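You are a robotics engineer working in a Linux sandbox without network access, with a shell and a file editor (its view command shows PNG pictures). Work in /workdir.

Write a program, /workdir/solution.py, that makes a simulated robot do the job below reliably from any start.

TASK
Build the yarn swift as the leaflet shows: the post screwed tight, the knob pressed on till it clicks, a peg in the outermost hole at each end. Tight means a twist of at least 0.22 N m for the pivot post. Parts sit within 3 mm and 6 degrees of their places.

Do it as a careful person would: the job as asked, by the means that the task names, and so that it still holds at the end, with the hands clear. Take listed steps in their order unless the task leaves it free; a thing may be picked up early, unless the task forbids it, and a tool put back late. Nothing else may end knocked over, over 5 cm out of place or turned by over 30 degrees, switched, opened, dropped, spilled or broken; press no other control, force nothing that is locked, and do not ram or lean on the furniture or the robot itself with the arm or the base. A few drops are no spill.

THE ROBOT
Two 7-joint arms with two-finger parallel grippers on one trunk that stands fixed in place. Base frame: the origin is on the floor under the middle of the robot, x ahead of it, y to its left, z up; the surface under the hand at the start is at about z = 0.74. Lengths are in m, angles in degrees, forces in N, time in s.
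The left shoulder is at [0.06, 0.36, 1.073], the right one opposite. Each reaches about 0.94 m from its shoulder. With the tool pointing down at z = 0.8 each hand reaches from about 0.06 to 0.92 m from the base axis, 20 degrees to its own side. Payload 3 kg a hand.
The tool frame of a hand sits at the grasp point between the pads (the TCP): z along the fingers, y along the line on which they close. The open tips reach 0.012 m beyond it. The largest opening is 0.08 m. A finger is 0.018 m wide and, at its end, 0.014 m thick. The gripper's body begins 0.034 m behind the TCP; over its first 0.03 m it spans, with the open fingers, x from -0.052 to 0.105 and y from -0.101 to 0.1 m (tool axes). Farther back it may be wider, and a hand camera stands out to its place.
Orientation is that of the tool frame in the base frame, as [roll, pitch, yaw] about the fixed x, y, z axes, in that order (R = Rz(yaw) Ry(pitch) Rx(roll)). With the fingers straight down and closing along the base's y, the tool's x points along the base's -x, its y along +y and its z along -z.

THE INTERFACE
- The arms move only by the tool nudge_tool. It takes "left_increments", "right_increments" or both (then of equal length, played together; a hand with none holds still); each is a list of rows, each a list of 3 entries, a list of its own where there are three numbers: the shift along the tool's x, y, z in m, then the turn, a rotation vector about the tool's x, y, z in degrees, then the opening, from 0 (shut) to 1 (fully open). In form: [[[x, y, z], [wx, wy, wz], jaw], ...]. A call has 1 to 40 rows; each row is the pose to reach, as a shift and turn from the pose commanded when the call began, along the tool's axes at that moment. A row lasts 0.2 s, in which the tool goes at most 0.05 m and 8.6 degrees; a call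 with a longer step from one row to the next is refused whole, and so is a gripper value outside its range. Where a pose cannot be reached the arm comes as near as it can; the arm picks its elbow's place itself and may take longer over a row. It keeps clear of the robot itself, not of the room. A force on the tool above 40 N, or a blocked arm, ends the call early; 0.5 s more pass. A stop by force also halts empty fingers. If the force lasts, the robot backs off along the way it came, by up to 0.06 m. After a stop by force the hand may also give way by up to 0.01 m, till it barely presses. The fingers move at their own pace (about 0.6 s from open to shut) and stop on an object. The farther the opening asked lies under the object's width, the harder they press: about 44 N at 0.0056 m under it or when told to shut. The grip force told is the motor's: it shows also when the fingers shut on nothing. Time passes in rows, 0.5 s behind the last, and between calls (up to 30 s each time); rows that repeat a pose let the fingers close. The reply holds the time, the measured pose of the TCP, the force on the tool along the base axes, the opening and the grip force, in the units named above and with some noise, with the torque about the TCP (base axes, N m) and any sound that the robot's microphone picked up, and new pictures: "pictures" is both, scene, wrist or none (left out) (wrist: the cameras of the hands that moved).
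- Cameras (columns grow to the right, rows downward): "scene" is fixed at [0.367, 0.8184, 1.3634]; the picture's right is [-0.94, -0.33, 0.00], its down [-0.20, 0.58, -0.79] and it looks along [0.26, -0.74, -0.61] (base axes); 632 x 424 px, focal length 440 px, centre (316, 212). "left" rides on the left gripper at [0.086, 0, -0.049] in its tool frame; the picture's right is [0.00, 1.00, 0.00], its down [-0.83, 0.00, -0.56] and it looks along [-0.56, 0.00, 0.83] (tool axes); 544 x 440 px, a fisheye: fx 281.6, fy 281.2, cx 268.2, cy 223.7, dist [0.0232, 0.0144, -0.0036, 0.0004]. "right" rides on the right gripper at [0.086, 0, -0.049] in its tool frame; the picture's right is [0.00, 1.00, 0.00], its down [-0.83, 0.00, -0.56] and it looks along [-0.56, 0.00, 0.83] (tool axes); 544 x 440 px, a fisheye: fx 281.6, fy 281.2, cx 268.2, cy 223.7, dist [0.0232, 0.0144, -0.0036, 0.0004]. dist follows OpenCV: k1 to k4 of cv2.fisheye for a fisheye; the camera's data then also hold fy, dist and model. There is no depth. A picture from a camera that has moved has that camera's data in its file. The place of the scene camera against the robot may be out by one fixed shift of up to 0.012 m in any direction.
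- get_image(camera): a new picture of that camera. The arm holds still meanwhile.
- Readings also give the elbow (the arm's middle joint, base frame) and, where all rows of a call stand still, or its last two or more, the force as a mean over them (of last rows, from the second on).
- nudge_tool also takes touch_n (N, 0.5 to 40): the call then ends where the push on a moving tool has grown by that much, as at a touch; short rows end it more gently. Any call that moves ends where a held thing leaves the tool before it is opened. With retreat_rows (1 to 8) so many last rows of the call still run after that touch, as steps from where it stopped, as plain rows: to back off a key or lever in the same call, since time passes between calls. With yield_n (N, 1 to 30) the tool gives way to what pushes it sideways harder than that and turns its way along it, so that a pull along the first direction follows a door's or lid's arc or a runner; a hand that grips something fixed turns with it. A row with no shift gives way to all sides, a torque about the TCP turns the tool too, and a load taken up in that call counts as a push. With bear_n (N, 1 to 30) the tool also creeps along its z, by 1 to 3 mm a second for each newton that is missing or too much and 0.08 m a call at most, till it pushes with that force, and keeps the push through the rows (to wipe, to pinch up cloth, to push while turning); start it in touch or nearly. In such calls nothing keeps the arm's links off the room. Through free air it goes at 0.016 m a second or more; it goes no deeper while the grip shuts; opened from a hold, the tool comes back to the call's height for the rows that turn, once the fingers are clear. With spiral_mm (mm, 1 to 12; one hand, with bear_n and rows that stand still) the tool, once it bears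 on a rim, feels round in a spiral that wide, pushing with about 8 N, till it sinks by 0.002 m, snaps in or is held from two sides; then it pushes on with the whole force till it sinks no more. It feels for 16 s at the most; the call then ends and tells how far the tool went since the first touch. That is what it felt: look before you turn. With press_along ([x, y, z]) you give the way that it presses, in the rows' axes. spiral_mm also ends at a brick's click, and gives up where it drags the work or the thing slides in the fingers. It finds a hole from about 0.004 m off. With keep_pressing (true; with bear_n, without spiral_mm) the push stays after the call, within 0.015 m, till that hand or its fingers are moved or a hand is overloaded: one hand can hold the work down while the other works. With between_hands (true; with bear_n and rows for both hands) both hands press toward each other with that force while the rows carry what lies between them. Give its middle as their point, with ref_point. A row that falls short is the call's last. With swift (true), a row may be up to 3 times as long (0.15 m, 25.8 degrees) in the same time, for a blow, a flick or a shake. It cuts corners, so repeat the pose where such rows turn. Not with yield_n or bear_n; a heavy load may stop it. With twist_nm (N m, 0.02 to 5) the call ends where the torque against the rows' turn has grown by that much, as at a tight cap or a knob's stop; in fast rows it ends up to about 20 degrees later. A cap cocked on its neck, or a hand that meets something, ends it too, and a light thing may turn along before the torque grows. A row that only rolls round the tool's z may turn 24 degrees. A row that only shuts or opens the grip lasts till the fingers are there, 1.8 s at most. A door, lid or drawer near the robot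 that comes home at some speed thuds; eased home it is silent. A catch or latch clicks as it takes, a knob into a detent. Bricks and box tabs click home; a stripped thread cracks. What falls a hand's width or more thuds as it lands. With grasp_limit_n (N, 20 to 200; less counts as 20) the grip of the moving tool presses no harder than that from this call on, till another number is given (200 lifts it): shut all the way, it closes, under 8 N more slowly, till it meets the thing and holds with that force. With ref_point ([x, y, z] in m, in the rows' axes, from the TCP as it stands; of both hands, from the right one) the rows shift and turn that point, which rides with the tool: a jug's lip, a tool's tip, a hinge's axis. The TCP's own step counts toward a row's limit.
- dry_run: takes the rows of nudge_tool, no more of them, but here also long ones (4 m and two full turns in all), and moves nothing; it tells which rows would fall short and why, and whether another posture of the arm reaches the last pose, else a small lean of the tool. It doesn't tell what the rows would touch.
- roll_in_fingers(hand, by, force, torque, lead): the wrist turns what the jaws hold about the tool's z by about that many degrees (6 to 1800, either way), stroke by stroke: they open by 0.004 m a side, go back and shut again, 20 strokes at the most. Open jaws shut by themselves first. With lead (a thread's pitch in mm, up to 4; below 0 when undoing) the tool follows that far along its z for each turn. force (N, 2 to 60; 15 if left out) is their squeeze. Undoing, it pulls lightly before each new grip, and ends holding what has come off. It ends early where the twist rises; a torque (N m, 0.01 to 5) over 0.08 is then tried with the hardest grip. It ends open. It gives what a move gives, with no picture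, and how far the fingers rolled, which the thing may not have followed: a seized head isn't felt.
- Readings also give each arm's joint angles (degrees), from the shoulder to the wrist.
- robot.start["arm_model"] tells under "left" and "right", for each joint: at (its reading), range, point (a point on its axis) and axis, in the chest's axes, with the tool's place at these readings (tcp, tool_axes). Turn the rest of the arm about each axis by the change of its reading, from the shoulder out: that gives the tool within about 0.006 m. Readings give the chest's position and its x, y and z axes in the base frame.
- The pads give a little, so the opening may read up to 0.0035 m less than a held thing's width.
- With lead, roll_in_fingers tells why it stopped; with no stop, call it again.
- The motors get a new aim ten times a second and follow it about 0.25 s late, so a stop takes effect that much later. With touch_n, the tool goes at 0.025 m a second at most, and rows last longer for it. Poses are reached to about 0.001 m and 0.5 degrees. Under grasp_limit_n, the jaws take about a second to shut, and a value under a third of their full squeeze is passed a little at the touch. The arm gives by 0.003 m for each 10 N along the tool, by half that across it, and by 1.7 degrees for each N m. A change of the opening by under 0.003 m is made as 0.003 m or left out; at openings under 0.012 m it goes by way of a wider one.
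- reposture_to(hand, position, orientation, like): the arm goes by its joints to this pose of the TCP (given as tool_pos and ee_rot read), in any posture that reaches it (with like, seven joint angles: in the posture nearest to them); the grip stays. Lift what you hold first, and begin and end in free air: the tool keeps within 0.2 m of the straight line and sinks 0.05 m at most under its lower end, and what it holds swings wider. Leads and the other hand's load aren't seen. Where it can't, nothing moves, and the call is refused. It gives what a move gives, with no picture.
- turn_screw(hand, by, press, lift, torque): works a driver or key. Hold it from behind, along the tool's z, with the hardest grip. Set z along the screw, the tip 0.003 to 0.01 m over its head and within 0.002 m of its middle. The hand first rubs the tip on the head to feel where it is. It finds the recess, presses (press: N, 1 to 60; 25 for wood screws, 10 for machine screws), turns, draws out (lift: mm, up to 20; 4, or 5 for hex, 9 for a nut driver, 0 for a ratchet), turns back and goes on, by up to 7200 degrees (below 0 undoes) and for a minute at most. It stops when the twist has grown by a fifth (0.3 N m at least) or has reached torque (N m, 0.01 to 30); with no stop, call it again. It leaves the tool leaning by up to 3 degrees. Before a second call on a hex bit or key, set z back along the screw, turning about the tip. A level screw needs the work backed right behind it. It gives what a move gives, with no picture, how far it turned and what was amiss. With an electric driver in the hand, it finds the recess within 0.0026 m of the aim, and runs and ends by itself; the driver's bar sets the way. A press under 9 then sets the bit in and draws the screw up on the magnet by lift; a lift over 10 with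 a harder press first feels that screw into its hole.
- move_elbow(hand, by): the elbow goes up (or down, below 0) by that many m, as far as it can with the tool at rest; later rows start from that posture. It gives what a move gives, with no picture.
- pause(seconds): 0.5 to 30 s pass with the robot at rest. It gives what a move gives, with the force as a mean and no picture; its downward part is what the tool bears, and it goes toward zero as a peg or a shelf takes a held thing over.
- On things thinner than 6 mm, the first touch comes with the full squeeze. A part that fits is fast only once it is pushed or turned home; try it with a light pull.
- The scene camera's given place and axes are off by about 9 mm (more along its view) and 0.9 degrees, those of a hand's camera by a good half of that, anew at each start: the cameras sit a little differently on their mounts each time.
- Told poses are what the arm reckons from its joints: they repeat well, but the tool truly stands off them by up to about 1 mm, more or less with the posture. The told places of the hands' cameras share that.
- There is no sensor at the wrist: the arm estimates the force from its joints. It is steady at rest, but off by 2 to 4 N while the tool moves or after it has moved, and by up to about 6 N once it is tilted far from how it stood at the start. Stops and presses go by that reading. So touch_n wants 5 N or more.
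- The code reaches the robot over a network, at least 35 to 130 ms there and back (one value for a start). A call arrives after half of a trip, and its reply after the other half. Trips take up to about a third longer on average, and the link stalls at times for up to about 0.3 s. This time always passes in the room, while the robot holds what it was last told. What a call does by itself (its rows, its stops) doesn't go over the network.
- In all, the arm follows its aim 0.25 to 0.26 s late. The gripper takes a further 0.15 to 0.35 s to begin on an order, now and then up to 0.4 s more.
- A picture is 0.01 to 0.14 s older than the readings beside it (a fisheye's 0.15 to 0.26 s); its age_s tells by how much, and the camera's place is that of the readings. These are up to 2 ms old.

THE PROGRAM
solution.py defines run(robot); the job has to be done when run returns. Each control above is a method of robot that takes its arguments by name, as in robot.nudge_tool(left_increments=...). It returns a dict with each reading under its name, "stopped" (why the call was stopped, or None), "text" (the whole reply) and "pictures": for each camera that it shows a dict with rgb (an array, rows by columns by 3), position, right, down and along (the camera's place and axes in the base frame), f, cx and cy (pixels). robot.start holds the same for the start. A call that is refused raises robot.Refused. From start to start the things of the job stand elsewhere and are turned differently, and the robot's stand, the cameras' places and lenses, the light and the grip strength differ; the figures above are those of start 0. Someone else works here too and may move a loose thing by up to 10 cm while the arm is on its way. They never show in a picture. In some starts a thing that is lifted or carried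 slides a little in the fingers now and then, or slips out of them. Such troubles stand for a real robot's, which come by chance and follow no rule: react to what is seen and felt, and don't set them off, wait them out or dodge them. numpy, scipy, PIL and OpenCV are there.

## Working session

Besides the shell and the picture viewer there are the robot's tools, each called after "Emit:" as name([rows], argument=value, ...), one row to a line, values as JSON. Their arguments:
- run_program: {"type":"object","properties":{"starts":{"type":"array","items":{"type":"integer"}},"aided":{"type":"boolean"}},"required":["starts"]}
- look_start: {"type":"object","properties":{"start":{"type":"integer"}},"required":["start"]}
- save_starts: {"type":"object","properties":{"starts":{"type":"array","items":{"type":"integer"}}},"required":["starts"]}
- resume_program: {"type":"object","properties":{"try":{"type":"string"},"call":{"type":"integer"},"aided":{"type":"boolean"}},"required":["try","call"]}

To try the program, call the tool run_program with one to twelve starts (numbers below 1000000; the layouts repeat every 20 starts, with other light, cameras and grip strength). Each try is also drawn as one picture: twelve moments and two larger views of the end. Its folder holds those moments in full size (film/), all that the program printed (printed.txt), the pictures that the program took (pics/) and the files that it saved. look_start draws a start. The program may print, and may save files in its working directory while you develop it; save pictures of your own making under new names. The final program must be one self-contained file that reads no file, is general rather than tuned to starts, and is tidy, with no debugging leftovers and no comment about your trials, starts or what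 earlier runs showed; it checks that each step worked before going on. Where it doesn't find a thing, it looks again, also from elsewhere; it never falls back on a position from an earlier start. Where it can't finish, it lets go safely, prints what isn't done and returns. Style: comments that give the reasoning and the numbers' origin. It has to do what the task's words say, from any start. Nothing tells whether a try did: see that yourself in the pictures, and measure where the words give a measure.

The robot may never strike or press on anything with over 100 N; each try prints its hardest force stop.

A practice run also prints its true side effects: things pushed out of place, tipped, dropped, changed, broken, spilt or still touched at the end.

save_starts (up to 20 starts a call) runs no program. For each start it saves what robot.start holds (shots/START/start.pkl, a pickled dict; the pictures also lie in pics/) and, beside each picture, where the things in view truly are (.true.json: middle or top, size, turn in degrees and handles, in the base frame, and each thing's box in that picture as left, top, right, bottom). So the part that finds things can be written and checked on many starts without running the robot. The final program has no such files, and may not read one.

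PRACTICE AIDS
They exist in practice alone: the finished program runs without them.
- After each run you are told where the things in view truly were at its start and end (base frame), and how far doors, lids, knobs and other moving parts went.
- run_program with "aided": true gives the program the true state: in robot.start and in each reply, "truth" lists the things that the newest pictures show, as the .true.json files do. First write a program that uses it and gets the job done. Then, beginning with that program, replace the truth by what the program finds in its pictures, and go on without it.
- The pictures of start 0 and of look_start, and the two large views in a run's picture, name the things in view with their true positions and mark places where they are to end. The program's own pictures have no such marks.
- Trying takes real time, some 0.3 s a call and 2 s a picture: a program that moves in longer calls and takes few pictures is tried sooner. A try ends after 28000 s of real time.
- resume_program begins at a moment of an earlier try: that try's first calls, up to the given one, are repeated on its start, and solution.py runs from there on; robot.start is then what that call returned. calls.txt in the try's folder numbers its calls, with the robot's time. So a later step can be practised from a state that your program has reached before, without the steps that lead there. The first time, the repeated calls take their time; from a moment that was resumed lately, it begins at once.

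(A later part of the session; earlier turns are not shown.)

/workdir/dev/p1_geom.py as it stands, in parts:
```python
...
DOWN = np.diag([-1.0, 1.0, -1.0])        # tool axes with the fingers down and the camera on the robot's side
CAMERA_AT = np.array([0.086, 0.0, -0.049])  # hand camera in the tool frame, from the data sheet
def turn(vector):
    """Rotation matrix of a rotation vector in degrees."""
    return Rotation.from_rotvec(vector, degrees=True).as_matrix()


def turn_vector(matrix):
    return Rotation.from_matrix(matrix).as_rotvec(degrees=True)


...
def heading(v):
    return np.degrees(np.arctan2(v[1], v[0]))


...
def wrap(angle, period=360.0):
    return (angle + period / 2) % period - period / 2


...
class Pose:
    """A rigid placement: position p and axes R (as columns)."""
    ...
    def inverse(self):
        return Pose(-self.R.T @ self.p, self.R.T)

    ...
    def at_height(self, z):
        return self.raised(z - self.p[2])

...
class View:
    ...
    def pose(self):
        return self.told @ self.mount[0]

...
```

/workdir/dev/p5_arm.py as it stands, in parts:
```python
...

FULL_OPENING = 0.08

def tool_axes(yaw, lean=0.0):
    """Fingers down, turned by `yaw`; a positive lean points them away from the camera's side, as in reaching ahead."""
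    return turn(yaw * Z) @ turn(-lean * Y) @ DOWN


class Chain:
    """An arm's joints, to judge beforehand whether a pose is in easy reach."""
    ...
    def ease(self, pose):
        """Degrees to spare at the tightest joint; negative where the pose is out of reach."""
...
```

View /workdir/v/lay.png

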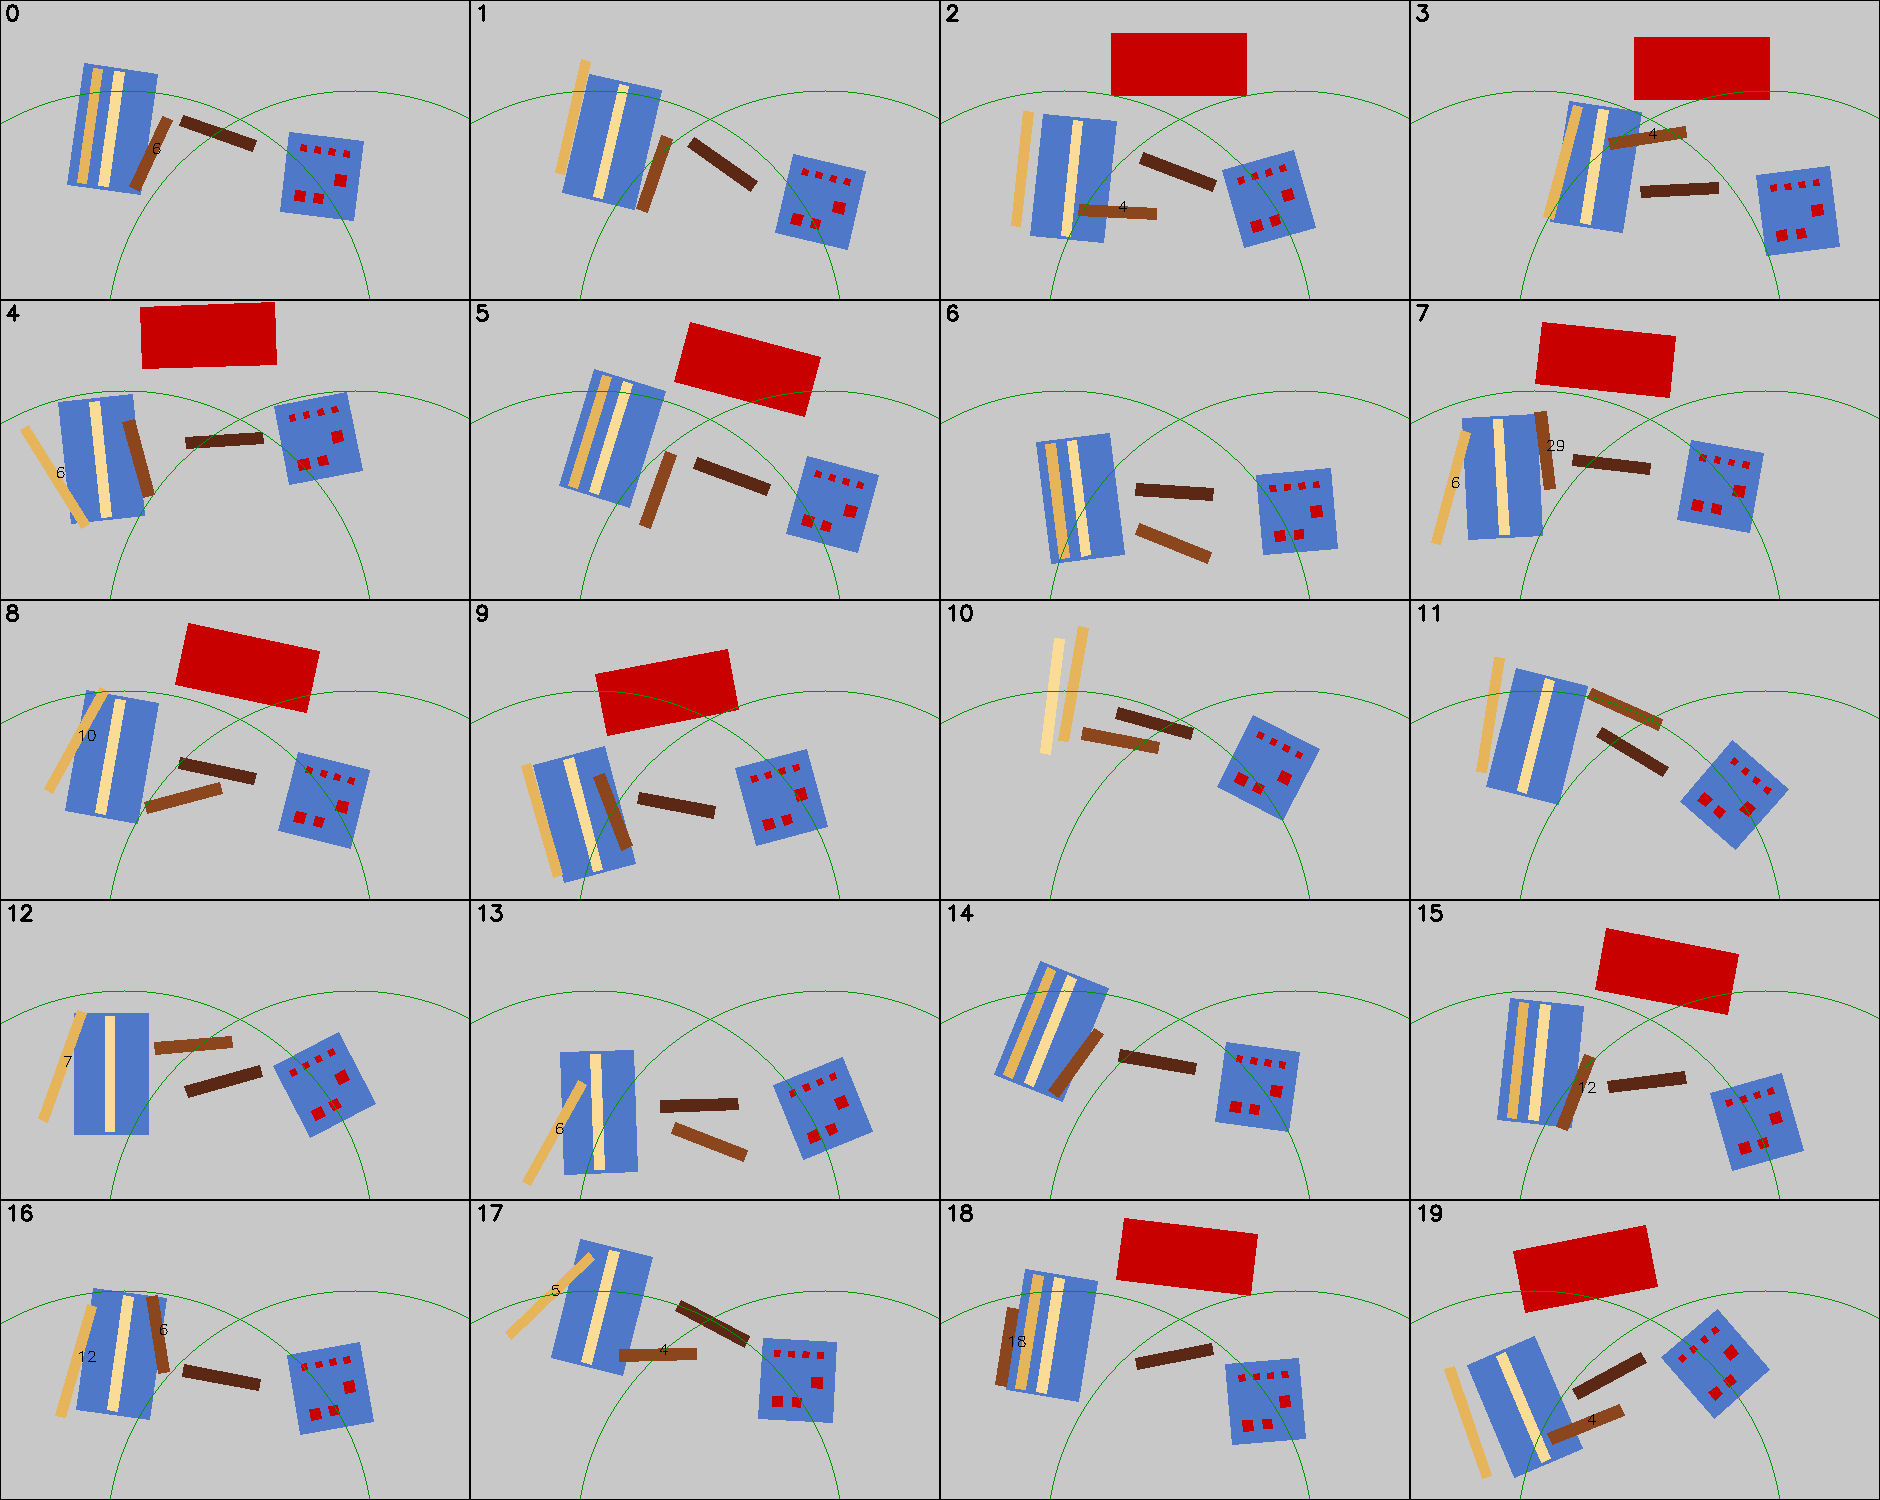

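View /workdir/v/a.png

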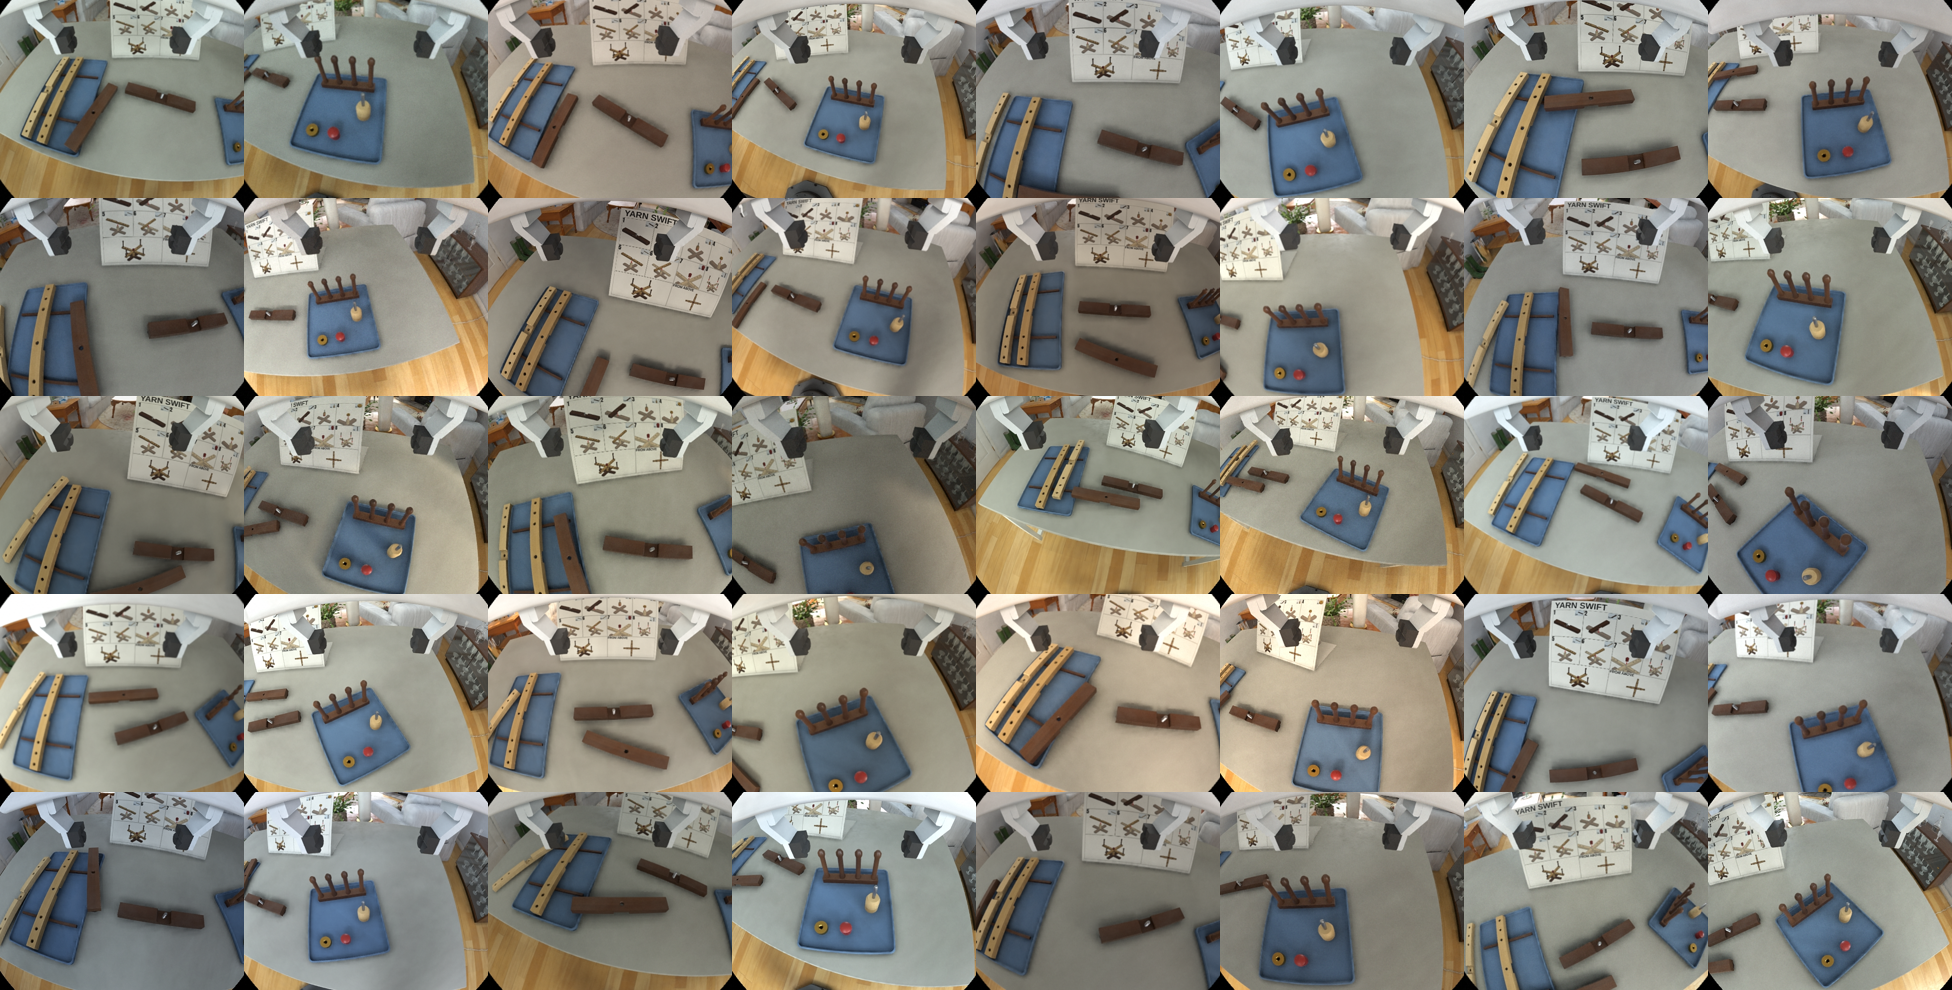

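```bash
cd /workdir && sed -n 1,12p runs/009_start5/printed.txt | cut -c1-260; grep -a "^turn" runs/009_start5/printed.txt | cut -c1-170; echo; grep -a "^roll" runs/007_start5/printed.txt | cut -c1-600; python - <<'EOF'
import pickle
s=pickle.load(open('/workdir/shots/0/start.pkl','rb'))
print(s['arm_model']['left']['range'],s['arm_model']['right']['range'])
print(s['arm_model']['right']['point'],s['arm_model']['right']['tcp'])
print({k:v for k,v in s['pictures']['left'].items() if k!='rgb'})
for i in range(20):
    s=pickle.load(open(f'/workdir/shots/{i}/start.pkl','rb'));print(i,s['left_tool_pos'],s['right_tool_pos'],s['left_ee_rot'],s['chest position'])
EOF
```

```text
at t 169.2 [0.5627, -0.0717, 0.7966] [-179.7, -44.7, -65.1] F [3.0, -0.4, -1.1] T [-0.28, 0.35, -0.11] open 0.0559 0.1 []
    [([0.563, -0.073, 0.81], -136.0, 0), ([0.563, -0.073, 0.758], -144.0, 0)]
grip t 171.8 [0.5624, -0.0717, 0.7964] [-179.8, -44.7, -65.0] F [2.7, -0.4, -1.0] T [-0.18, 0.26, -0.09] open 0.0331 33.9 []
    [([0.563, -0.073, 0.81], -136.0, 0), ([0.563, -0.073, 0.759], -144.0, 0)]
press t 173.8 [0.5624, -0.0717, 0.7964] [-179.8, -44.8, -65.0] F [1.4, -3.1, 9.6] T [-0.34, 0.63, -0.27] open 0.0331 33.5 []
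turn t 175.2 [0.5625, -0.0716, 0.7964] [-179.8, -44.8, -66.1] F [-0.2, -3.4, 10.7] T [-0.46, 0.75, -0.31] open 0.0331 33.7 []
    [([0.563, -0.073, 0.81], -137.0, 0), ([0.563, -0.073, 0.759], -144.0, 0)]
turn t 176.8 [0.5625, -0.0716, 0.7964] [-179.8, -44.9, -67.8] F [-0.7, -2.5, 9.7] T [-0.56, 0.23, -0.08] open 0.0331 33.8 []
    [([0.563, -0.073, 0.81], -139.0, 0), ([0.563, -0.073, 0.759], -144.0, 0)]
turn t 178.4 [0.5626, -0.0716, 0.7963] [-179.8, -45.0, -69.2] F [-1.6, -2.9, 10.9] T [-0.76, 0.65, -0.21] open 0.0331 34.1 []
    [([0.563, -0.073, 0.81], -140.0, 0), ([0.563, -0.073, 0.759], -144.0, 0)]
turn t 180.0 [0.5626, -0.0715, 0.7963] [-179.7, -45.0, -70.7] F [-2.7, -3.8, 11.2] T [-0.45, 0.38, 0.2] open 0.0331 34.0 []
turn t 175.2 [0.5625, -0.0716, 0.7964] [-179.8, -44.8, -66.1] F [-0.2, -3.4, 10.7] T [-0.46, 0.75, -0.31] open 0.0331 33.7 []
turn t 176.8 [0.5625, -0.0716, 0.7964] [-179.8, -44.9, -67.8] F [-0.7, -2.5, 9.7] T [-0.56, 0.23, -0.08] open 0.0331 33.8 []
turn t 178.4 [0.5626, -0.0716, 0.7963] [-179.8, -45.0, -69.2] F [-1.6, -2.9, 10.9] T [-0.76, 0.65, -0.21] open 0.0331 34.1 []
turn t 180.0 [0.5626, -0.0715, 0.7963] [-179.7, -45.0, -70.7] F [-2.7, -3.8, 11.2] T [-0.45, 0.38, 0.2] open 0.0331 34.0 []
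turn t 181.6 [0.5626, -0.0714, 0.7963] [-179.7, -45.0, -72.0] F [-2.1, -3.7, 11.1] T [-0.4, 0.21, 0.14] open 0.0331 34.2 []
turn t 183.1 [0.5626, -0.0712, 0.7962] [-179.7, -45.1, -73.3] F [-1.2, -1.6, 9.9] T [-0.58, 0.5, -0.21] open 0.0331 33.3 []
turn t 184.7 [0.5627, -0.0712, 0.7961] [-179.7, -44.9, -74.6] F [-2.7, -1.4, 10.9] T [-0.42, 0.11, 0.28] open 0.0331 34.1 []
turn t 186.3 [0.5625, -0.0708, 0.7962] [-179.6, -45.0, -76.5] F [-2.1, -0.6, 10.5] T [-0.49, 0.5, -0.23] open 0.0331 33.8 []
turn t 187.9 [0.5626, -0.0707, 0.7962] [-179.9, -45.0, -77.8] F [-4.0, -1.0, 9.8] T [-0.14, -0.39, 0.26] open 0.0331 33.6 []
turn t 189.5 [0.5626, -0.0705, 0.7961] [-179.7, -44.9, -79.2] F [-2.1, -0.5, 11.4] T [-0.35, 0.52, -0.12] open 0.0331 34.0 []
turn t 191.1 [0.5627, -0.0702, 0.7961] [-179.6, -44.8, -81.0] F [-2.7, -0.2, 8.3] T [0.04, -0.23, 0.28] open 0.0331 33.9 []
turn t 192.7 [0.5631, -0.07, 0.7961] [-179.7, -44.7, -82.1] F [-1.9, 1.7, 5.9] T [-0.07, -0.42, 0.26] open 0.0331 34.1 []
turn t 194.2 [0.5636, -0.0703, 0.7961] [-179.5, -44.7, -84.0] F [0.1, 1.3, 5.6] T [-0.01, -0.23, 0.43] open 0.0331 34.0 []
turn t 195.8 [0.5636, -0.07, 0.7961] [-179.7, -44.6, -85.2] F [0.0, 1.3, 6.0] T [-0.04, -0.15, 0.26] open 0.0331 34.0 []
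turn t 197.4 [0.5638, -0.07, 0.7961] [-179.9, -44.6, -86.6] F [0.5, 1.9, 7.6] T [-0.25, 0.19, 0.21] open 0.0329 33.6 []
turn t 199.0 [0.564, -0.07, 0.796] [-179.7, -44.7, -88.3] F [0.2, 2.2, 6.1] T [-0.19, 0.0, 0.33] open 0.0329 33.3 []
turn t 200.6 [0.5642, -0.0703, 0.7957] [-179.9, -44.7, -89.9] F [-0.2, 2.7, 7.6] T [-0.42, 0.26, 0.39] open 0.0329 33.2 []
turn t 202.1 [0.5641, -0.07, 0.7957] [-179.7, -44.8, -91.1] F [0.7, 2.2, 7.7] T [-0.33, 0.49, 0.17] open 0.0329 32.7 []
turn t 203.7 [0.564, -0.0704, 0.7956] [180.0, -44.9, -92.5] F [0.0, 1.6, 7.4] T [-0.21, -0.21, 0.25] open 0.0329 33.5 []
turn t 205.3 [0.5641, -0.0702, 0.7955] [-180.0, -45.0, -93.9] F [-0.5, 2.6, 8.0] T [-0.35, -0.11, 0.23] open 0.0329 33.0 []
turn t 206.9 [0.5642, -0.0701, 0.7954] [-180.0, -44.8, -95.6] F [-1.2, 2.1, 7.8] T [-0.27, -0.22, 0.33] open 0.0329 32.9 []
turn t 208.5 [0.5643, -0.0702, 0.7953] [180.0, -44.7, -97.0] F [-0.3, 3.4, 7.1] T [-0.33, 0.03, 0.12] open 0.0329 32.9 []
turn t 210.1 [0.5644, -0.07, 0.7952] [-179.9, -44.8, -98.9] F [-0.4, 2.2, 7.7] T [-0.33, -0.06, 0.28] open 0.0329 33.0 []
turn t 211.7 [0.5643, -0.0704, 0.7951] [-179.8, -44.8, -100.2] F [0.1, 2.6, 7.7] T [-0.38, 0.06, 0.16] open 0.0329 33.1 []

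roll t 98.9 [0.5669, -0.0715, 0.8329] [-179.7, 0.4, 178.8] F [0.5, -0.1, 2.1] T [-0.26, 0.03, -0.17] open 0.015 0.1 ['fingers rolled: 720.0', 'strokes: 8']
roll t 159.2 [0.5658, -0.073, 0.8308] [-179.3, 0.8, 178.0] F [1.8, 0.2, 3.5] T [-0.32, 0.27, 0.11] open 0.0147 0.1 ['fingers rolled: 720.0', 'strokes: 8']
roll t 184.1 [0.565, -0.0746, 0.8302] [-179.5, -0.4, -130.7] F [0.9, -0.2, 1.8] T [-0.22, 0.01, -0.16] open 0.0147 0.0 ['fingers rolled: 114.0', 'strokes: 4', 'stopped: it turns too hard, or the strokes slip, at about 0.19 N m']
[[-164.0, 164.0], [-99.0, 99.0], [-164.0, 164.0], [6.0, 174.0], [-164.0, 164.0], [-33.0, 179.0], [-209.0, 119.0]] [[-164.0, 164.0], [-99.0, 99.0], [-164.0, 164.0], [6.0, 174.0], [-164.0, 164.0], [-33.0, 179.0], [-209.0, 119.0]]
[[0.06, -0.36, 0.0], [0.06, -0.36, 0.0], [-0.007, -0.3601, 0.3088], [0.0733, -0.3532, 0.3263], [0.4097, -0.3291, 0.1249], [0.4097, -0.3291, 0.1249], [0.4975, -0.3234, 0.0179]] [0.4975, -0.3233, -0.0821]
{'position': array([0.481 , 0.19  , 1.0902]), 'right': array([ 1.6e-03,  1.0e+00, -3.0e-04]), 'down': array([ 0.8273, -0.0012,  0.5617]), 'along': array([ 0.5617, -0.0011, -0.8273]), 'f': 281.6, 'cx': 268.2, 'cy': 223.7, 'fy': 281.2, 'dist': array([ 0.0232,  0.0144, -0.0036,  0.0004]), 'model': 'fisheye', 'age_s': 0.236}
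0 [0.5661, 0.1895, 1.0417] [0.4973, -0.3236, 0.9909] [180.0, 0.0, -180.0] [0.0001, 0.0001, 1.0731]
1 [0.5381, 0.0144, 1.0417] [0.3964, -0.3752, 1.0855] [180.0, 0.0, 180.0] [0.0, -0.0001, 1.0731]
2 [0.6148, 0.1244, 1.0279] [0.5112, -0.3744, 1.0227] [-180.0, 0.0, -180.0] [-0.0002, -0.0, 1.0731]
3 [0.5942, 0.0097, 0.9902] [0.4254, -0.4341, 1.0229] [180.0, 0.0, -179.9] [0.0001, -0.0001, 1.073]
4 [0.6599, 0.2301, 0.9953] [0.6025, -0.3423, 1.0862] [180.0, 0.0, -179.9] [-0.0, 0.0003, 1.073]
5 [0.6833, 0.1051, 1.0696] [0.4089, -0.3108, 1.0923] [-180.0, 0.0, 180.0] [-0.0, -0.0001, 1.0731]
6 [0.4056, 0.064, 1.0706] [0.496, -0.4877, 1.0551] [-180.0, 0.0, -180.0] [0.0002, -0.0001, 1.0732]
7 [0.5822, 0.2457, 1.0914] [0.521, -0.3055, 0.9983] [180.0, 0.0, -180.0] [-0.0, 0.0, 1.0731]
8 [0.635, 0.2187, 1.0494] [0.5062, -0.2443, 1.0674] [-180.0, 0.0, -180.0] [0.0, -0.0, 1.073]
9 [0.5128, 0.2057, 1.0275] [0.5814, -0.2585, 1.0762] [179.8, -0.1, 179.8] [-0.0001, -0.0, 1.0729]
10 [0.5316, 0.2135, 1.0902] [0.4728, -0.2559, 1.0634] [-180.0, 0.0, 180.0] [-0.0, 0.0001, 1.073]
11 [0.5183, 0.1416, 1.0894] [0.5673, -0.3474, 0.9969] [-180.0, 0.0, -180.0] [-0.0001, 0.0, 1.0731]
12 [0.5266, 0.1497, 1.0641] [0.5305, -0.2978, 1.0617] [-180.0, 0.0, -180.0] [0.0001, -0.0001, 1.0728]
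13 [0.4085, 0.0366, 1.0484] [0.5094, -0.3696, 1.0119] [180.0, -0.1, -179.9] [-0.0, 0.0001, 1.0729]
14 [0.5998, 0.2361, 0.983] [0.5708, -0.2571, 1.0595] [-180.0, -0.1, 180.0] [-0.0, -0.0001, 1.0732]
15 [0.6459, 0.0347, 1.0676] [0.4949, -0.319, 1.022] [-180.0, 0.0, 179.9] [-0.0001, 0.0001, 1.0731]
16 [0.5378, 0.1581, 1.0051] [0.4735, -0.3546, 1.0577] [180.0, 0.0, -180.0] [0.0001, 0.0001, 1.0728]
17 [0.5884, 0.1878, 0.9845] [0.4863, -0.2922, 0.9883] [-180.0, 0.0, -180.0] [0.0002, -0.0001, 1.073]
18 [0.6262, 0.1382, 1.0029] [0.5044, -0.361, 0.9965] [-180.0, 0.0, 180.0] [0.0001, 0.0001, 1.073]
19 [0.5909, 0.1633, 1.0809] [0.5915, -0.2159, 1.0558] [-180.0, 0.0, 180.0] [0.0, 0.0001, 1.073]
```

```bash
cd /workdir && cat >> dev/p5_arm.py <<'EOF'


class Setback(Exception):
    """Something went wrong that a new look and another attempt may mend."""


class Arm:
    def __init__(self, robot, side):
        start = robot.start
        self.robot, self.side, self.sign = robot, side, 1 if side == "left" else -1
        self.chain = Chain(start["arm_model"][side], Pose(start["chest position"], np.array(start["chest axes"]).T))
        self.mount = [Pose()]
        self.width = FULL_OPENING      # the opening asked for
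        self.sounds = []
        self.note(start)

    def note(self, reply):
        side = self.side
        self.pose = Pose(reply[f"{side}_tool_pos"], Rotation.from_euler("xyz", reply[f"{side}_ee_rot"], degrees=True).as_matrix())
        self.opening, self.joints = reply[f"{side}_opening"], np.array(reply[f"{side}_joint angles"])
        self.force, self.torque = np.array(reply[f"{side}_ft_force"]), np.array(reply[f"{side}_wrist_torque"])
        self.sounds += [line for line in reply["text"].splitlines() if line.startswith("heard")]
        return reply

    def azimuth(self, point):
        return heading(point - self.chain.points[0])

    def split(self, pose):
        """A pose's yaw, counted within the last joint's range, and what tilt remains."""
        x, y, z, w = Rotation.from_matrix(pose.R @ DOWN.T).as_quat()
        middle = self.azimuth(pose.p) + self.sign * self.chain.limits[6].mean()
        yaw = middle + wrap(2 * heading([w, z]) - middle)
        return np.append(turn_vector(turn(-yaw * Z) @ pose.R @ DOWN.T), yaw)

    def way(self, a, b, step=STEP):
        """Poses on the straight line from a to b, a row apart; the first and the last step are half as long."""
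        first, change = self.split(a), self.split(b) - self.split(a)
        degrees = np.linalg.norm(change[:3]) + abs(change[3])
        count = int(max(np.linalg.norm(b.p - a.p) / step, degrees / TURN_STEP)) + 1
        return [Pose(a.p + t * (b.p - a.p), turn((first + t * change)[3] * Z) @ turn((first + t * change)[:3]) @ DOWN)
                for t in np.minimum((np.arange(count + 1) + 0.5) / count, 1)]

    def nudge(self, rows, **options):
        """Rows of (shift, turn) in the tool's axes, with the present opening."""
        rows = [[list(map(float, shift)), list(map(float, by)), self.width / FULL_OPENING] for shift, by in rows]
        return self.note(self.robot.nudge_tool(**{f"{self.side}_increments": rows}, **options))

    def move(self, *poses, step=STEP):
        """Goes through the poses. Rows count from the measured pose, so each call also takes out the last one's error."""
        way = [pose for a, b in zip((self.pose,) + poses, poses) for pose in self.way(a, b, step) + [b]]
        start = self.pose
        for k in range(0, len(way), 40):
            steps = [start.inverse() @ pose for pose in way[k:k + 40]]
            stopped = self.nudge([(s.p, turn_vector(s.R)) for s in steps])["stopped"]
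            if stopped:
                raise Setback(f"the {self.side} arm was stopped: {stopped}")
            start = start @ steps[-1]

    def jaws(self, width, **options):
        self.width = min(width, FULL_OPENING)
        self.nudge([STILL], **options)

    def picture(self):
        return self.note(self.robot.get_image(camera=self.side))["pictures"][self.side]
EOF
sed -i 's/^FULL_OPENING = 0.08$/FULL_OPENING = 0.08\nSTEP, TURN_STEP = 0.045, 8.0       # per row; the limits are 0.05 m and 8.6 degrees\nSTILL = (np.zeros(3), np.zeros(3))/' dev/p5_arm.py
cat > dev/e8.py <<'EOF'

import pickle, time
def look_pose(target, dist, yaw, elev):
    R = tool_axes(yaw, 55.8 - elev)
    return Pose(target - R @ (CAMERA_AT + dist * np.array([-0.5617, 0, 0.8273])), R)
def run(robot):
    A = {s: Arm(robot, s) for s in ('left', 'right')}
    log = []; T = {}
    def snap(a, name):
        rep = a.note(robot.get_image(camera=a.side))
        log.append(dict(name=name, cam=a.side, pic=rep['pictures'][a.side], truth=rep['truth'], tool=(a.pose.p, a.pose.R), opening=a.opening))
        tr = rep['truth']; tr = tr['things'] if isinstance(tr, dict) else tr
        for t in tr: T[t['name']] = t
        print(name, a.side, rep['t'], a.pose.p, a.joints)
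    park = lambda a: a.move(a.pose.at_height(1.06), Pose([0.42, a.sign*0.45, 1.06], DOWN))
    for side in ('right', 'left'):
        a = A[side]
        a.move(a.pose.at_height(1.06), Pose([0.50, a.sign*0.42, 1.06], tool_axes(0, -12))); snap(a, 'survey')
    for side in ('left', 'right'):
        a = A[side]
        for x, y, yaw in ((0.70, 0.36, 20), (0.55, 0.08, -20)):
            a.move(Pose([x, a.sign*y, 1.06], tool_axes(-a.sign*yaw, -12))); snap(a, 'survey')
        stud = np.array(T['studded foot bar']['centre'])
        other = np.array(T['pivot post' if side == 'right' else 'cross foot']['centre'])
        for target, dy, el, d in ((stud, 0, 50, .22), (stud, 60*a.sign, 65, .24), (stud, -70*a.sign, 60, .24), (other, -70*a.sign, 70, .24), (other, 30*a.sign, 55, .24)):
            p = look_pose(target, d, a.azimuth(target) + dy, el)
            print('ease', a.chain.ease(p))
            if a.chain.ease(p) > 3:
                a.move(p); snap(a, 'close')
        park(a)
    pickle.dump(log, open('log.pkl', 'wb'))
EOF
cat dev/p1_geom.py dev/p2_shapes.py dev/p5_arm.py dev/e8.py > solution.py
```

```text
(no output)
```

Emit:
run_program(starts=[20,21,22,23], aided=true)

```text
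start 20: the program crashed; ended at 3 s after 2 calls; force stops 0; side effects: none; picture: runs/012_start20/film.png
truly, at the start (base frame, m): studded foot bar middle [0.704, 0.068, 0.758], turned -109.0 degrees; cross foot middle [0.64, 0.278, 0.76], turned -25.0 degrees; bearing collar middle [0.507, -0.187, 0.751], turned -97.0 degrees; notched arm middle [0.726, 0.469, 0.762], turned -8.0 degrees; notched arm middle [0.717, 0.402, 0.762], turned -8.0 degrees; yarn peg middle [0.657, -0.199, 0.803], turned -97.0 degrees; yarn peg middle [0.651, -0.243, 0.803], turned -97.0 degrees; yarn peg middle [0.645, -0.288, 0.803], turned -97.0 degrees; yarn peg middle [0.639, -0.333, 0.803], turned -97.0 degrees; pivot post middle [0.556, -0.314, 0.792], turned -97.0 degrees; axle knob middle [0.499, -0.246, 0.76], turned -97.0 degrees; blue peg tray middle [0.569, -0.255, 0.751], turned -97.0 degrees; blue arm tray middle [0.716, 0.398, 0.746], turned -98.0 degrees; yarn swift leaflet middle [1.02, 0.037, 0.873], turned -87.0 degrees
truly, at the end (base frame, m): studded foot bar middle [0.704, 0.068, 0.758], turned -109.0 degrees; cross foot middle [0.64, 0.278, 0.76], turned -25.0 degrees; bearing collar middle [0.507, -0.187, 0.751], turned -97.0 degrees; notched arm middle [0.726, 0.469, 0.762], turned -8.0 degrees; notched arm middle [0.717, 0.402, 0.762], turned -8.0 degrees; yarn peg middle [0.657, -0.199, 0.803], turned -97.0 degrees; yarn peg middle [0.651, -0.243, 0.803], turned -97.0 degrees; yarn peg middle [0.645, -0.288, 0.803], turned -97.0 degrees; yarn peg middle [0.639, -0.333, 0.803], turned -97.0 degrees; pivot post middle [0.556, -0.314, 0.792], turned -97.0 degrees; axle knob middle [0.499, -0.246, 0.76], turned -97.0 degrees;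 blue arm tray middle [0.716, 0.398, 0.746], turned -98.0 degrees; blue peg tray middle [0.569, -0.255, 0.751], turned -97.0 degrees; yarn swift leaflet middle [1.02, 0.037, 0.873], turned -87.0 degrees
Traceback (most recent call last):
  File "solution.py", line 402, in run
    a.move(a.pose.at_height(1.06), Pose([0.50, a.sign*0.42, 1.06], tool_axes(0, -12))); snap(a, 'survey')
                                                                                        ~~~~^^^^^^^^^^^^^
  File "solution.py", line 394, in snap
    rep = a.note(robot.get_image(camera=a.side))
  File "solution.py", line 339, in note
    self.pose = Pose(reply[f"{side}_tool_pos"], Rotation.from_euler("xyz", reply[f"{side}_ee_rot"], degrees=True).as_matrix())
                     ~~~~~^^^^^^^^^^^^^^^^^^^^
KeyError: 'right_tool_pos'

start 21: the program crashed; ended at 2 s after 2 calls; force stops 0; side effects: none; picture: runs/012_start21/film.png
truly, at the start (base frame, m): studded foot bar middle [0.606, -0.039, 0.758], turned -125.0 degrees; cross foot middle [0.577, 0.173, 0.751], turned -19.0 degrees; bearing collar middle [0.434, -0.272, 0.751], turned -103.0 degrees; notched arm middle [0.754, 0.429, 0.749], turned -13.0 degrees; notched arm middle [0.678, 0.31, 0.762], turned -13.0 degrees; yarn peg middle [0.582, -0.298, 0.803], turned -103.0 degrees; yarn peg middle [0.572, -0.341, 0.803], turned -103.0 degrees; yarn peg middle [0.562, -0.385, 0.803], turned -103.0 degrees; yarn peg middle [0.552, -0.429, 0.803], turned -103.0 degrees; pivot post middle [0.471, -0.403, 0.792], turned -103.0 degrees; axle knob middle [0.421, -0.33, 0.76], turned -103.0 degrees; blue peg tray middle [0.489, -0.346, 0.751], turned -103.0 degrees; blue arm tray middle [0.677, 0.306, 0.746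], turned -103.0 degrees; yarn swift leaflet middle [0.957, -0.121, 0.873], turned -87.0 degrees
truly, at the end (base frame, m): studded foot bar middle [0.606, -0.039, 0.758], turned -125.0 degrees; cross foot middle [0.577, 0.173, 0.751], turned -19.0 degrees; bearing collar middle [0.434, -0.272, 0.751], turned -103.0 degrees; notched arm middle [0.754, 0.429, 0.749], turned -13.0 degrees; notched arm middle [0.678, 0.31, 0.762], turned -13.0 degrees; yarn peg middle [0.582, -0.298, 0.803], turned -103.0 degrees; yarn peg middle [0.572, -0.341, 0.803], turned -103.0 degrees; yarn peg middle [0.562, -0.385, 0.803], turned -103.0 degrees; yarn peg middle [0.552, -0.429, 0.803], turned -103.0 degrees; pivot post middle [0.471, -0.403, 0.792], turned -103.0 degrees; axle knob middle [0.421, -0.33, 0.76], turned -103.0 degrees; blue peg tray middle [0.489, -0.346, 0.751], turned -103.0 degrees; blue arm tray middle [0.677, 0.306, 0.746], turned -103.0 degrees; yarn swift leaflet middle [0.957, -0.121, 0.873], turned -87.0 degrees
Traceback (most recent call last):
  File "solution.py", line 402, in run
    a.move(a.pose.at_height(1.06), Pose([0.50, a.sign*0.42, 1.06], tool_axes(0, -12))); snap(a, 'survey')
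                                                                                        ~~~~^^^^^^^^^^^^^
  File "solution.py", line 394, in snap
    rep = a.note(robot.get_image(camera=a.side))
  File "solution.py", line 339, in note
    self.pose = Pose(reply[f"{side}_tool_pos"], Rotation.from_euler("xyz", reply[f"{side}_ee_rot"], degrees=True).as_matrix())
                     ~~~~~^^^^^^^^^^^^^^^^^^^^
KeyError: 'right_tool_pos'

start 22: the program crashed; ended at 2 s after 2 calls; force stops 0; side effects: none; picture: runs/012_start22/film.png
truly, at the start (base frame, m): studded foot bar middle [0.583, 0.006, 0.758], turned -111.0 degrees; cross foot middle [0.458, 0.194, 0.759], turned -93.0 degrees; bearing collar middle [0.414, -0.24, 0.751], turned -74.0 degrees; notched arm middle [0.592, 0.493, 0.749], turned -6.0 degrees; notched arm middle [0.562, 0.337, 0.762], turned -6.0 degrees; yarn peg middle [0.556, -0.191, 0.803], turned -74.0 degrees; yarn peg middle [0.569, -0.234, 0.803], turned -74.0 degrees; yarn peg middle [0.581, -0.277, 0.803], turned -74.0 degrees; yarn peg middle [0.594, -0.321, 0.803], turned -74.0 degrees; pivot post middle [0.51, -0.337, 0.792], turned -74.0 degrees; axle knob middle [0.431, -0.298, 0.76], turned -74.0 degrees; blue peg tray middle [0.498, -0.278, 0.751], turned -74.0 degrees
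truly, at the end (base frame, m): studded foot bar middle [0.583, 0.006, 0.758], turned -111.0 degrees; cross foot middle [0.458, 0.194, 0.759], turned -93.0 degrees; bearing collar middle [0.414, -0.24, 0.751], turned -74.0 degrees; notched arm middle [0.592, 0.493, 0.749], turned -6.0 degrees; notched arm middle [0.562, 0.337, 0.762], turned -6.0 degrees; yarn peg middle [0.556, -0.191, 0.803], turned -74.0 degrees; yarn peg middle [0.569, -0.234, 0.803], turned -74.0 degrees; yarn peg middle [0.581, -0.277, 0.803], turned -74.0 degrees; yarn peg middle [0.594, -0.321, 0.803], turned -74.0 degrees; pivot post middle [0.51, -0.337, 0.792], turned -74.0 degrees; axle knob middle [0.431, -0.298, 0.76], turned -74.0 degrees; blue peg tray middle [0.498, -0.278, 0.751], turned -74.0 degrees
Traceback (most recent call last):
  File "solution.py", line 402, in run
    a.move(a.pose.at_height(1.06), Pose([0.50, a.sign*0.42, 1.06], tool_axes(0, -12))); snap(a, 'survey')
                                                                                        ~~~~^^^^^^^^^^^^^
  File "solution.py", line 394, in snap
    rep = a.note(robot.get_image(camera=a.side))
  File "solution.py", line 339, in note
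    self.pose = Pose(reply[f"{side}_tool_pos"], Rotation.from_euler("xyz", reply[f"{side}_ee_rot"], degrees=True).as_matrix())
                     ~~~~~^^^^^^^^^^^^^^^^^^^^
KeyError: 'right_tool_pos'

start 23: the program crashed; ended at 3 s after 2 calls; force stops 0; side effects: none; picture: runs/012_start23/film.png
truly, at the start (base frame, m): studded foot bar middle [0.526, -0.093, 0.758], turned -87.0 degrees; cross foot middle [0.688, 0.007, 0.759], turned 99.0 degrees; bearing collar middle [0.384, -0.412, 0.751], turned -83.0 degrees; notched arm middle [0.613, 0.271, 0.762], turned -15.0 degrees; notched arm middle [0.599, 0.173, 0.762], turned -9.0 degrees; yarn peg middle [0.532, -0.386, 0.803], turned -83.0 degrees; yarn peg middle [0.537, -0.431, 0.803], turned -83.0 degrees; yarn peg middle [0.543, -0.475, 0.803], turned -83.0 degrees; yarn peg middle [0.549, -0.52, 0.803], turned -83.0 degrees; pivot post middle [0.463, -0.523, 0.792], turned -83.0 degrees; axle knob middle [0.391, -0.472, 0.76], turned -83.0 degrees; blue peg tray middle [0.461, -0.463, 0.751], turned -83.0 degrees
truly, at the end (base frame, m): studded foot bar middle [0.526, -0.093, 0.758], turned -87.0 degrees; cross foot middle [0.688, 0.007, 0.759], turned 99.0 degrees; bearing collar middle [0.384, -0.412, 0.751], turned -83.0 degrees; notched arm middle [0.613, 0.271, 0.762], turned -15.0 degrees; notched arm middle [0.599, 0.173, 0.762], turned -9.0 degrees; yarn peg middle [0.532, -0.386, 0.803], turned -83.0 degrees; yarn peg middle [0.537, -0.431, 0.803], turned -83.0 degrees; yarn peg middle [0.543, -0.475, 0.803], turned -83.0 degrees; yarn peg middle [0.549, -0.52, 0.803], turned -83.0 degrees; pivot post middle [0.463, -0.523, 0.792], turned -83.0 degrees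; axle knob middle [0.391, -0.472, 0.76], turned -83.0 degrees; blue peg tray middle [0.461, -0.463, 0.751], turned -83.0 degrees
Traceback (most recent call last):
  File "solution.py", line 402, in run
    a.move(a.pose.at_height(1.06), Pose([0.50, a.sign*0.42, 1.06], tool_axes(0, -12))); snap(a, 'survey')
                                                                                        ~~~~^^^^^^^^^^^^^
  File "solution.py", line 394, in snap
    rep = a.note(robot.get_image(camera=a.side))
  File "solution.py", line 339, in note
    self.pose = Pose(reply[f"{side}_tool_pos"], Rotation.from_euler("xyz", reply[f"{side}_ee_rot"], degrees=True).as_matrix())
                     ~~~~~^^^^^^^^^^^^^^^^^^^^
KeyError: 'right_tool_pos'
```

```bash
cd /workdir && sed -i 's/rep = a.note(robot.get_image(camera=a.side))/rep = robot.get_image(camera=a.side)/; s/rep\[.t.\], a.pose.p/rep.get("t"), a.pose.p/' dev/e8.py && sed -i 's/return self.note(self.robot.get_image(camera=self.side))\["pictures"\]/return self.robot.get_image(camera=self.side)["pictures"]/' dev/p5_arm.py && cat dev/p1_geom.py dev/p2_shapes.py dev/p5_arm.py dev/e8.py > solution.py
```

```text
(no output)
```

Emit:
run_program(starts=[20], aided=true)

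```text
start 20: the program ran to its end; ended at 55 s after 34 calls; force stops 0; side effects: none; picture: runs/013_start20/film.png
truly, at the start (base frame, m): studded foot bar middle [0.704, 0.068, 0.758], turned -109.0 degrees; cross foot middle [0.64, 0.278, 0.76], turned -25.0 degrees; bearing collar middle [0.507, -0.187, 0.751], turned -97.0 degrees; notched arm middle [0.726, 0.469, 0.762], turned -8.0 degrees; notched arm middle [0.717, 0.402, 0.762], turned -8.0 degrees; yarn peg middle [0.657, -0.199, 0.803], turned -97.0 degrees; yarn peg middle [0.651, -0.243, 0.803], turned -97.0 degrees; yarn peg middle [0.645, -0.288, 0.803], turned -97.0 degrees; yarn peg middle [0.639, -0.333, 0.803], turned -97.0 degrees; pivot post middle [0.556, -0.314, 0.792], turned -97.0 degrees; axle knob middle [0.499, -0.246, 0.76], turned -97.0 degrees; blue peg tray middle [0.569, -0.255, 0.751], turned -97.0 degrees; blue arm tray middle [0.716, 0.398, 0.746], turned -98.0 degrees; yarn swift leaflet middle [1.02, 0.037, 0.873], turned -87.0 degrees
truly, at the end (base frame, m): studded foot bar middle [0.704, 0.068, 0.758], turned -109.0 degrees; cross foot middle [0.64, 0.278, 0.76], turned -25.0 degrees; bearing collar middle [0.507, -0.187, 0.751], turned -97.0 degrees; notched arm middle [0.726, 0.469, 0.762], turned -8.0 degrees; notched arm middle [0.717, 0.402, 0.762], turned -8.0 degrees; yarn peg middle [0.657, -0.199, 0.803], turned -97.0 degrees; yarn peg middle [0.651, -0.243, 0.803], turned -97.0 degrees; yarn peg middle [0.645, -0.288, 0.803], turned -97.0 degrees; yarn peg middle [0.639, -0.333, 0.803], turned -97.0 degrees; pivot post middle [0.556, -0.314, 0.792], turned -97.0 degrees; axle knob middle [0.499, -0.246, 0.76], turned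 -97.0 degrees; blue peg tray middle [0.569, -0.255, 0.751], turned -97.0 degrees; blue arm tray middle [0.716, 0.398, 0.746], turned -98.0 degrees
survey right None [ 0.4999 -0.4198  1.0602] [ -3.8 -10.1  -3.3 129.6  -2.1  72.4  -6.1]
survey left None [0.4998 0.42   1.0602] [ -1.1 -10.3  -5.8 129.8  -2.4  72.2  -6. ]
survey left None [0.7002 0.3602 1.0588] [  2.4  24.3  -1.6  84.9  -3.2  82.4 -18. ]
survey left None [0.5487 0.081  1.0595] [ 20.1   8.    7.3 108.8   7.8  71.8  44.2]
ease 38.97446290969761
close left None [0.6574 0.0886 0.886 ] [ 16.2  29.5   8.7 107.9  -6.8  37.3   4.2]
ease 28.043922856109525
close left None [0.6844 0.0542 0.9136] [22.9 37.9  1.8 86.1  7.9 60.8 56. ]
ease 30.03490676210845
close left None [0.7071 0.1053 0.9103] [  7.5  37.8  18.2  89.5 -18.   56.8 -62. ]
ease 42.58451998050877
close left None [0.6373 0.2887 0.9169] [  0.   20.2  10.6 114.9 -20.8  52.8 -54. ]
ease 44.865028075333214
close left None [0.5935 0.2591 0.9088] [  8.1  12.5   2.7 129.   -2.1  37.8  34.3]
survey right None [ 0.7004 -0.3599  1.0597] [  0.4  24.3   0.9  84.7  -4.2  82.6 -17.8]
survey right None [ 0.55   -0.0796  1.0591] [ 17.9   8.2   9.6 108.7   7.6  71.5  44.5]
ease 29.975307595762345
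close right None [0.6622 0.0396 0.8872] [ 22.1  40.5  13.9  89.6 -12.5  45.5   7.3]
ease 14.264726302487258
close right None [0.6824 0.0787 0.9137] [29.4 53.7  6.8 58.7  2.6 72.3 59.1]
ease 17.785721074333075
close right None [0.7131 0.0311 0.9103] [ 19.2  52.4  20.4  64.5 -21.7  67.8 -62.4]
ease 41.28793263170681
close right None [ 0.5542 -0.3252  0.9479] [ -3.8   4.   11.2 132.6 -17.5  50.2 -55.9]
ease 28.695903006358122
close right None [ 0.5095 -0.2922  0.941 ] [ -2.8  -4.3  11.7 145.5   0.2  38.   33.2]
```

```bash
cd /workdir && sed -i '/print(/d' dev/e8.py && cat dev/p1_geom.py dev/p2_shapes.py dev/p5_arm.py dev/e8.py > solution.py
```

```text
(no output)
```

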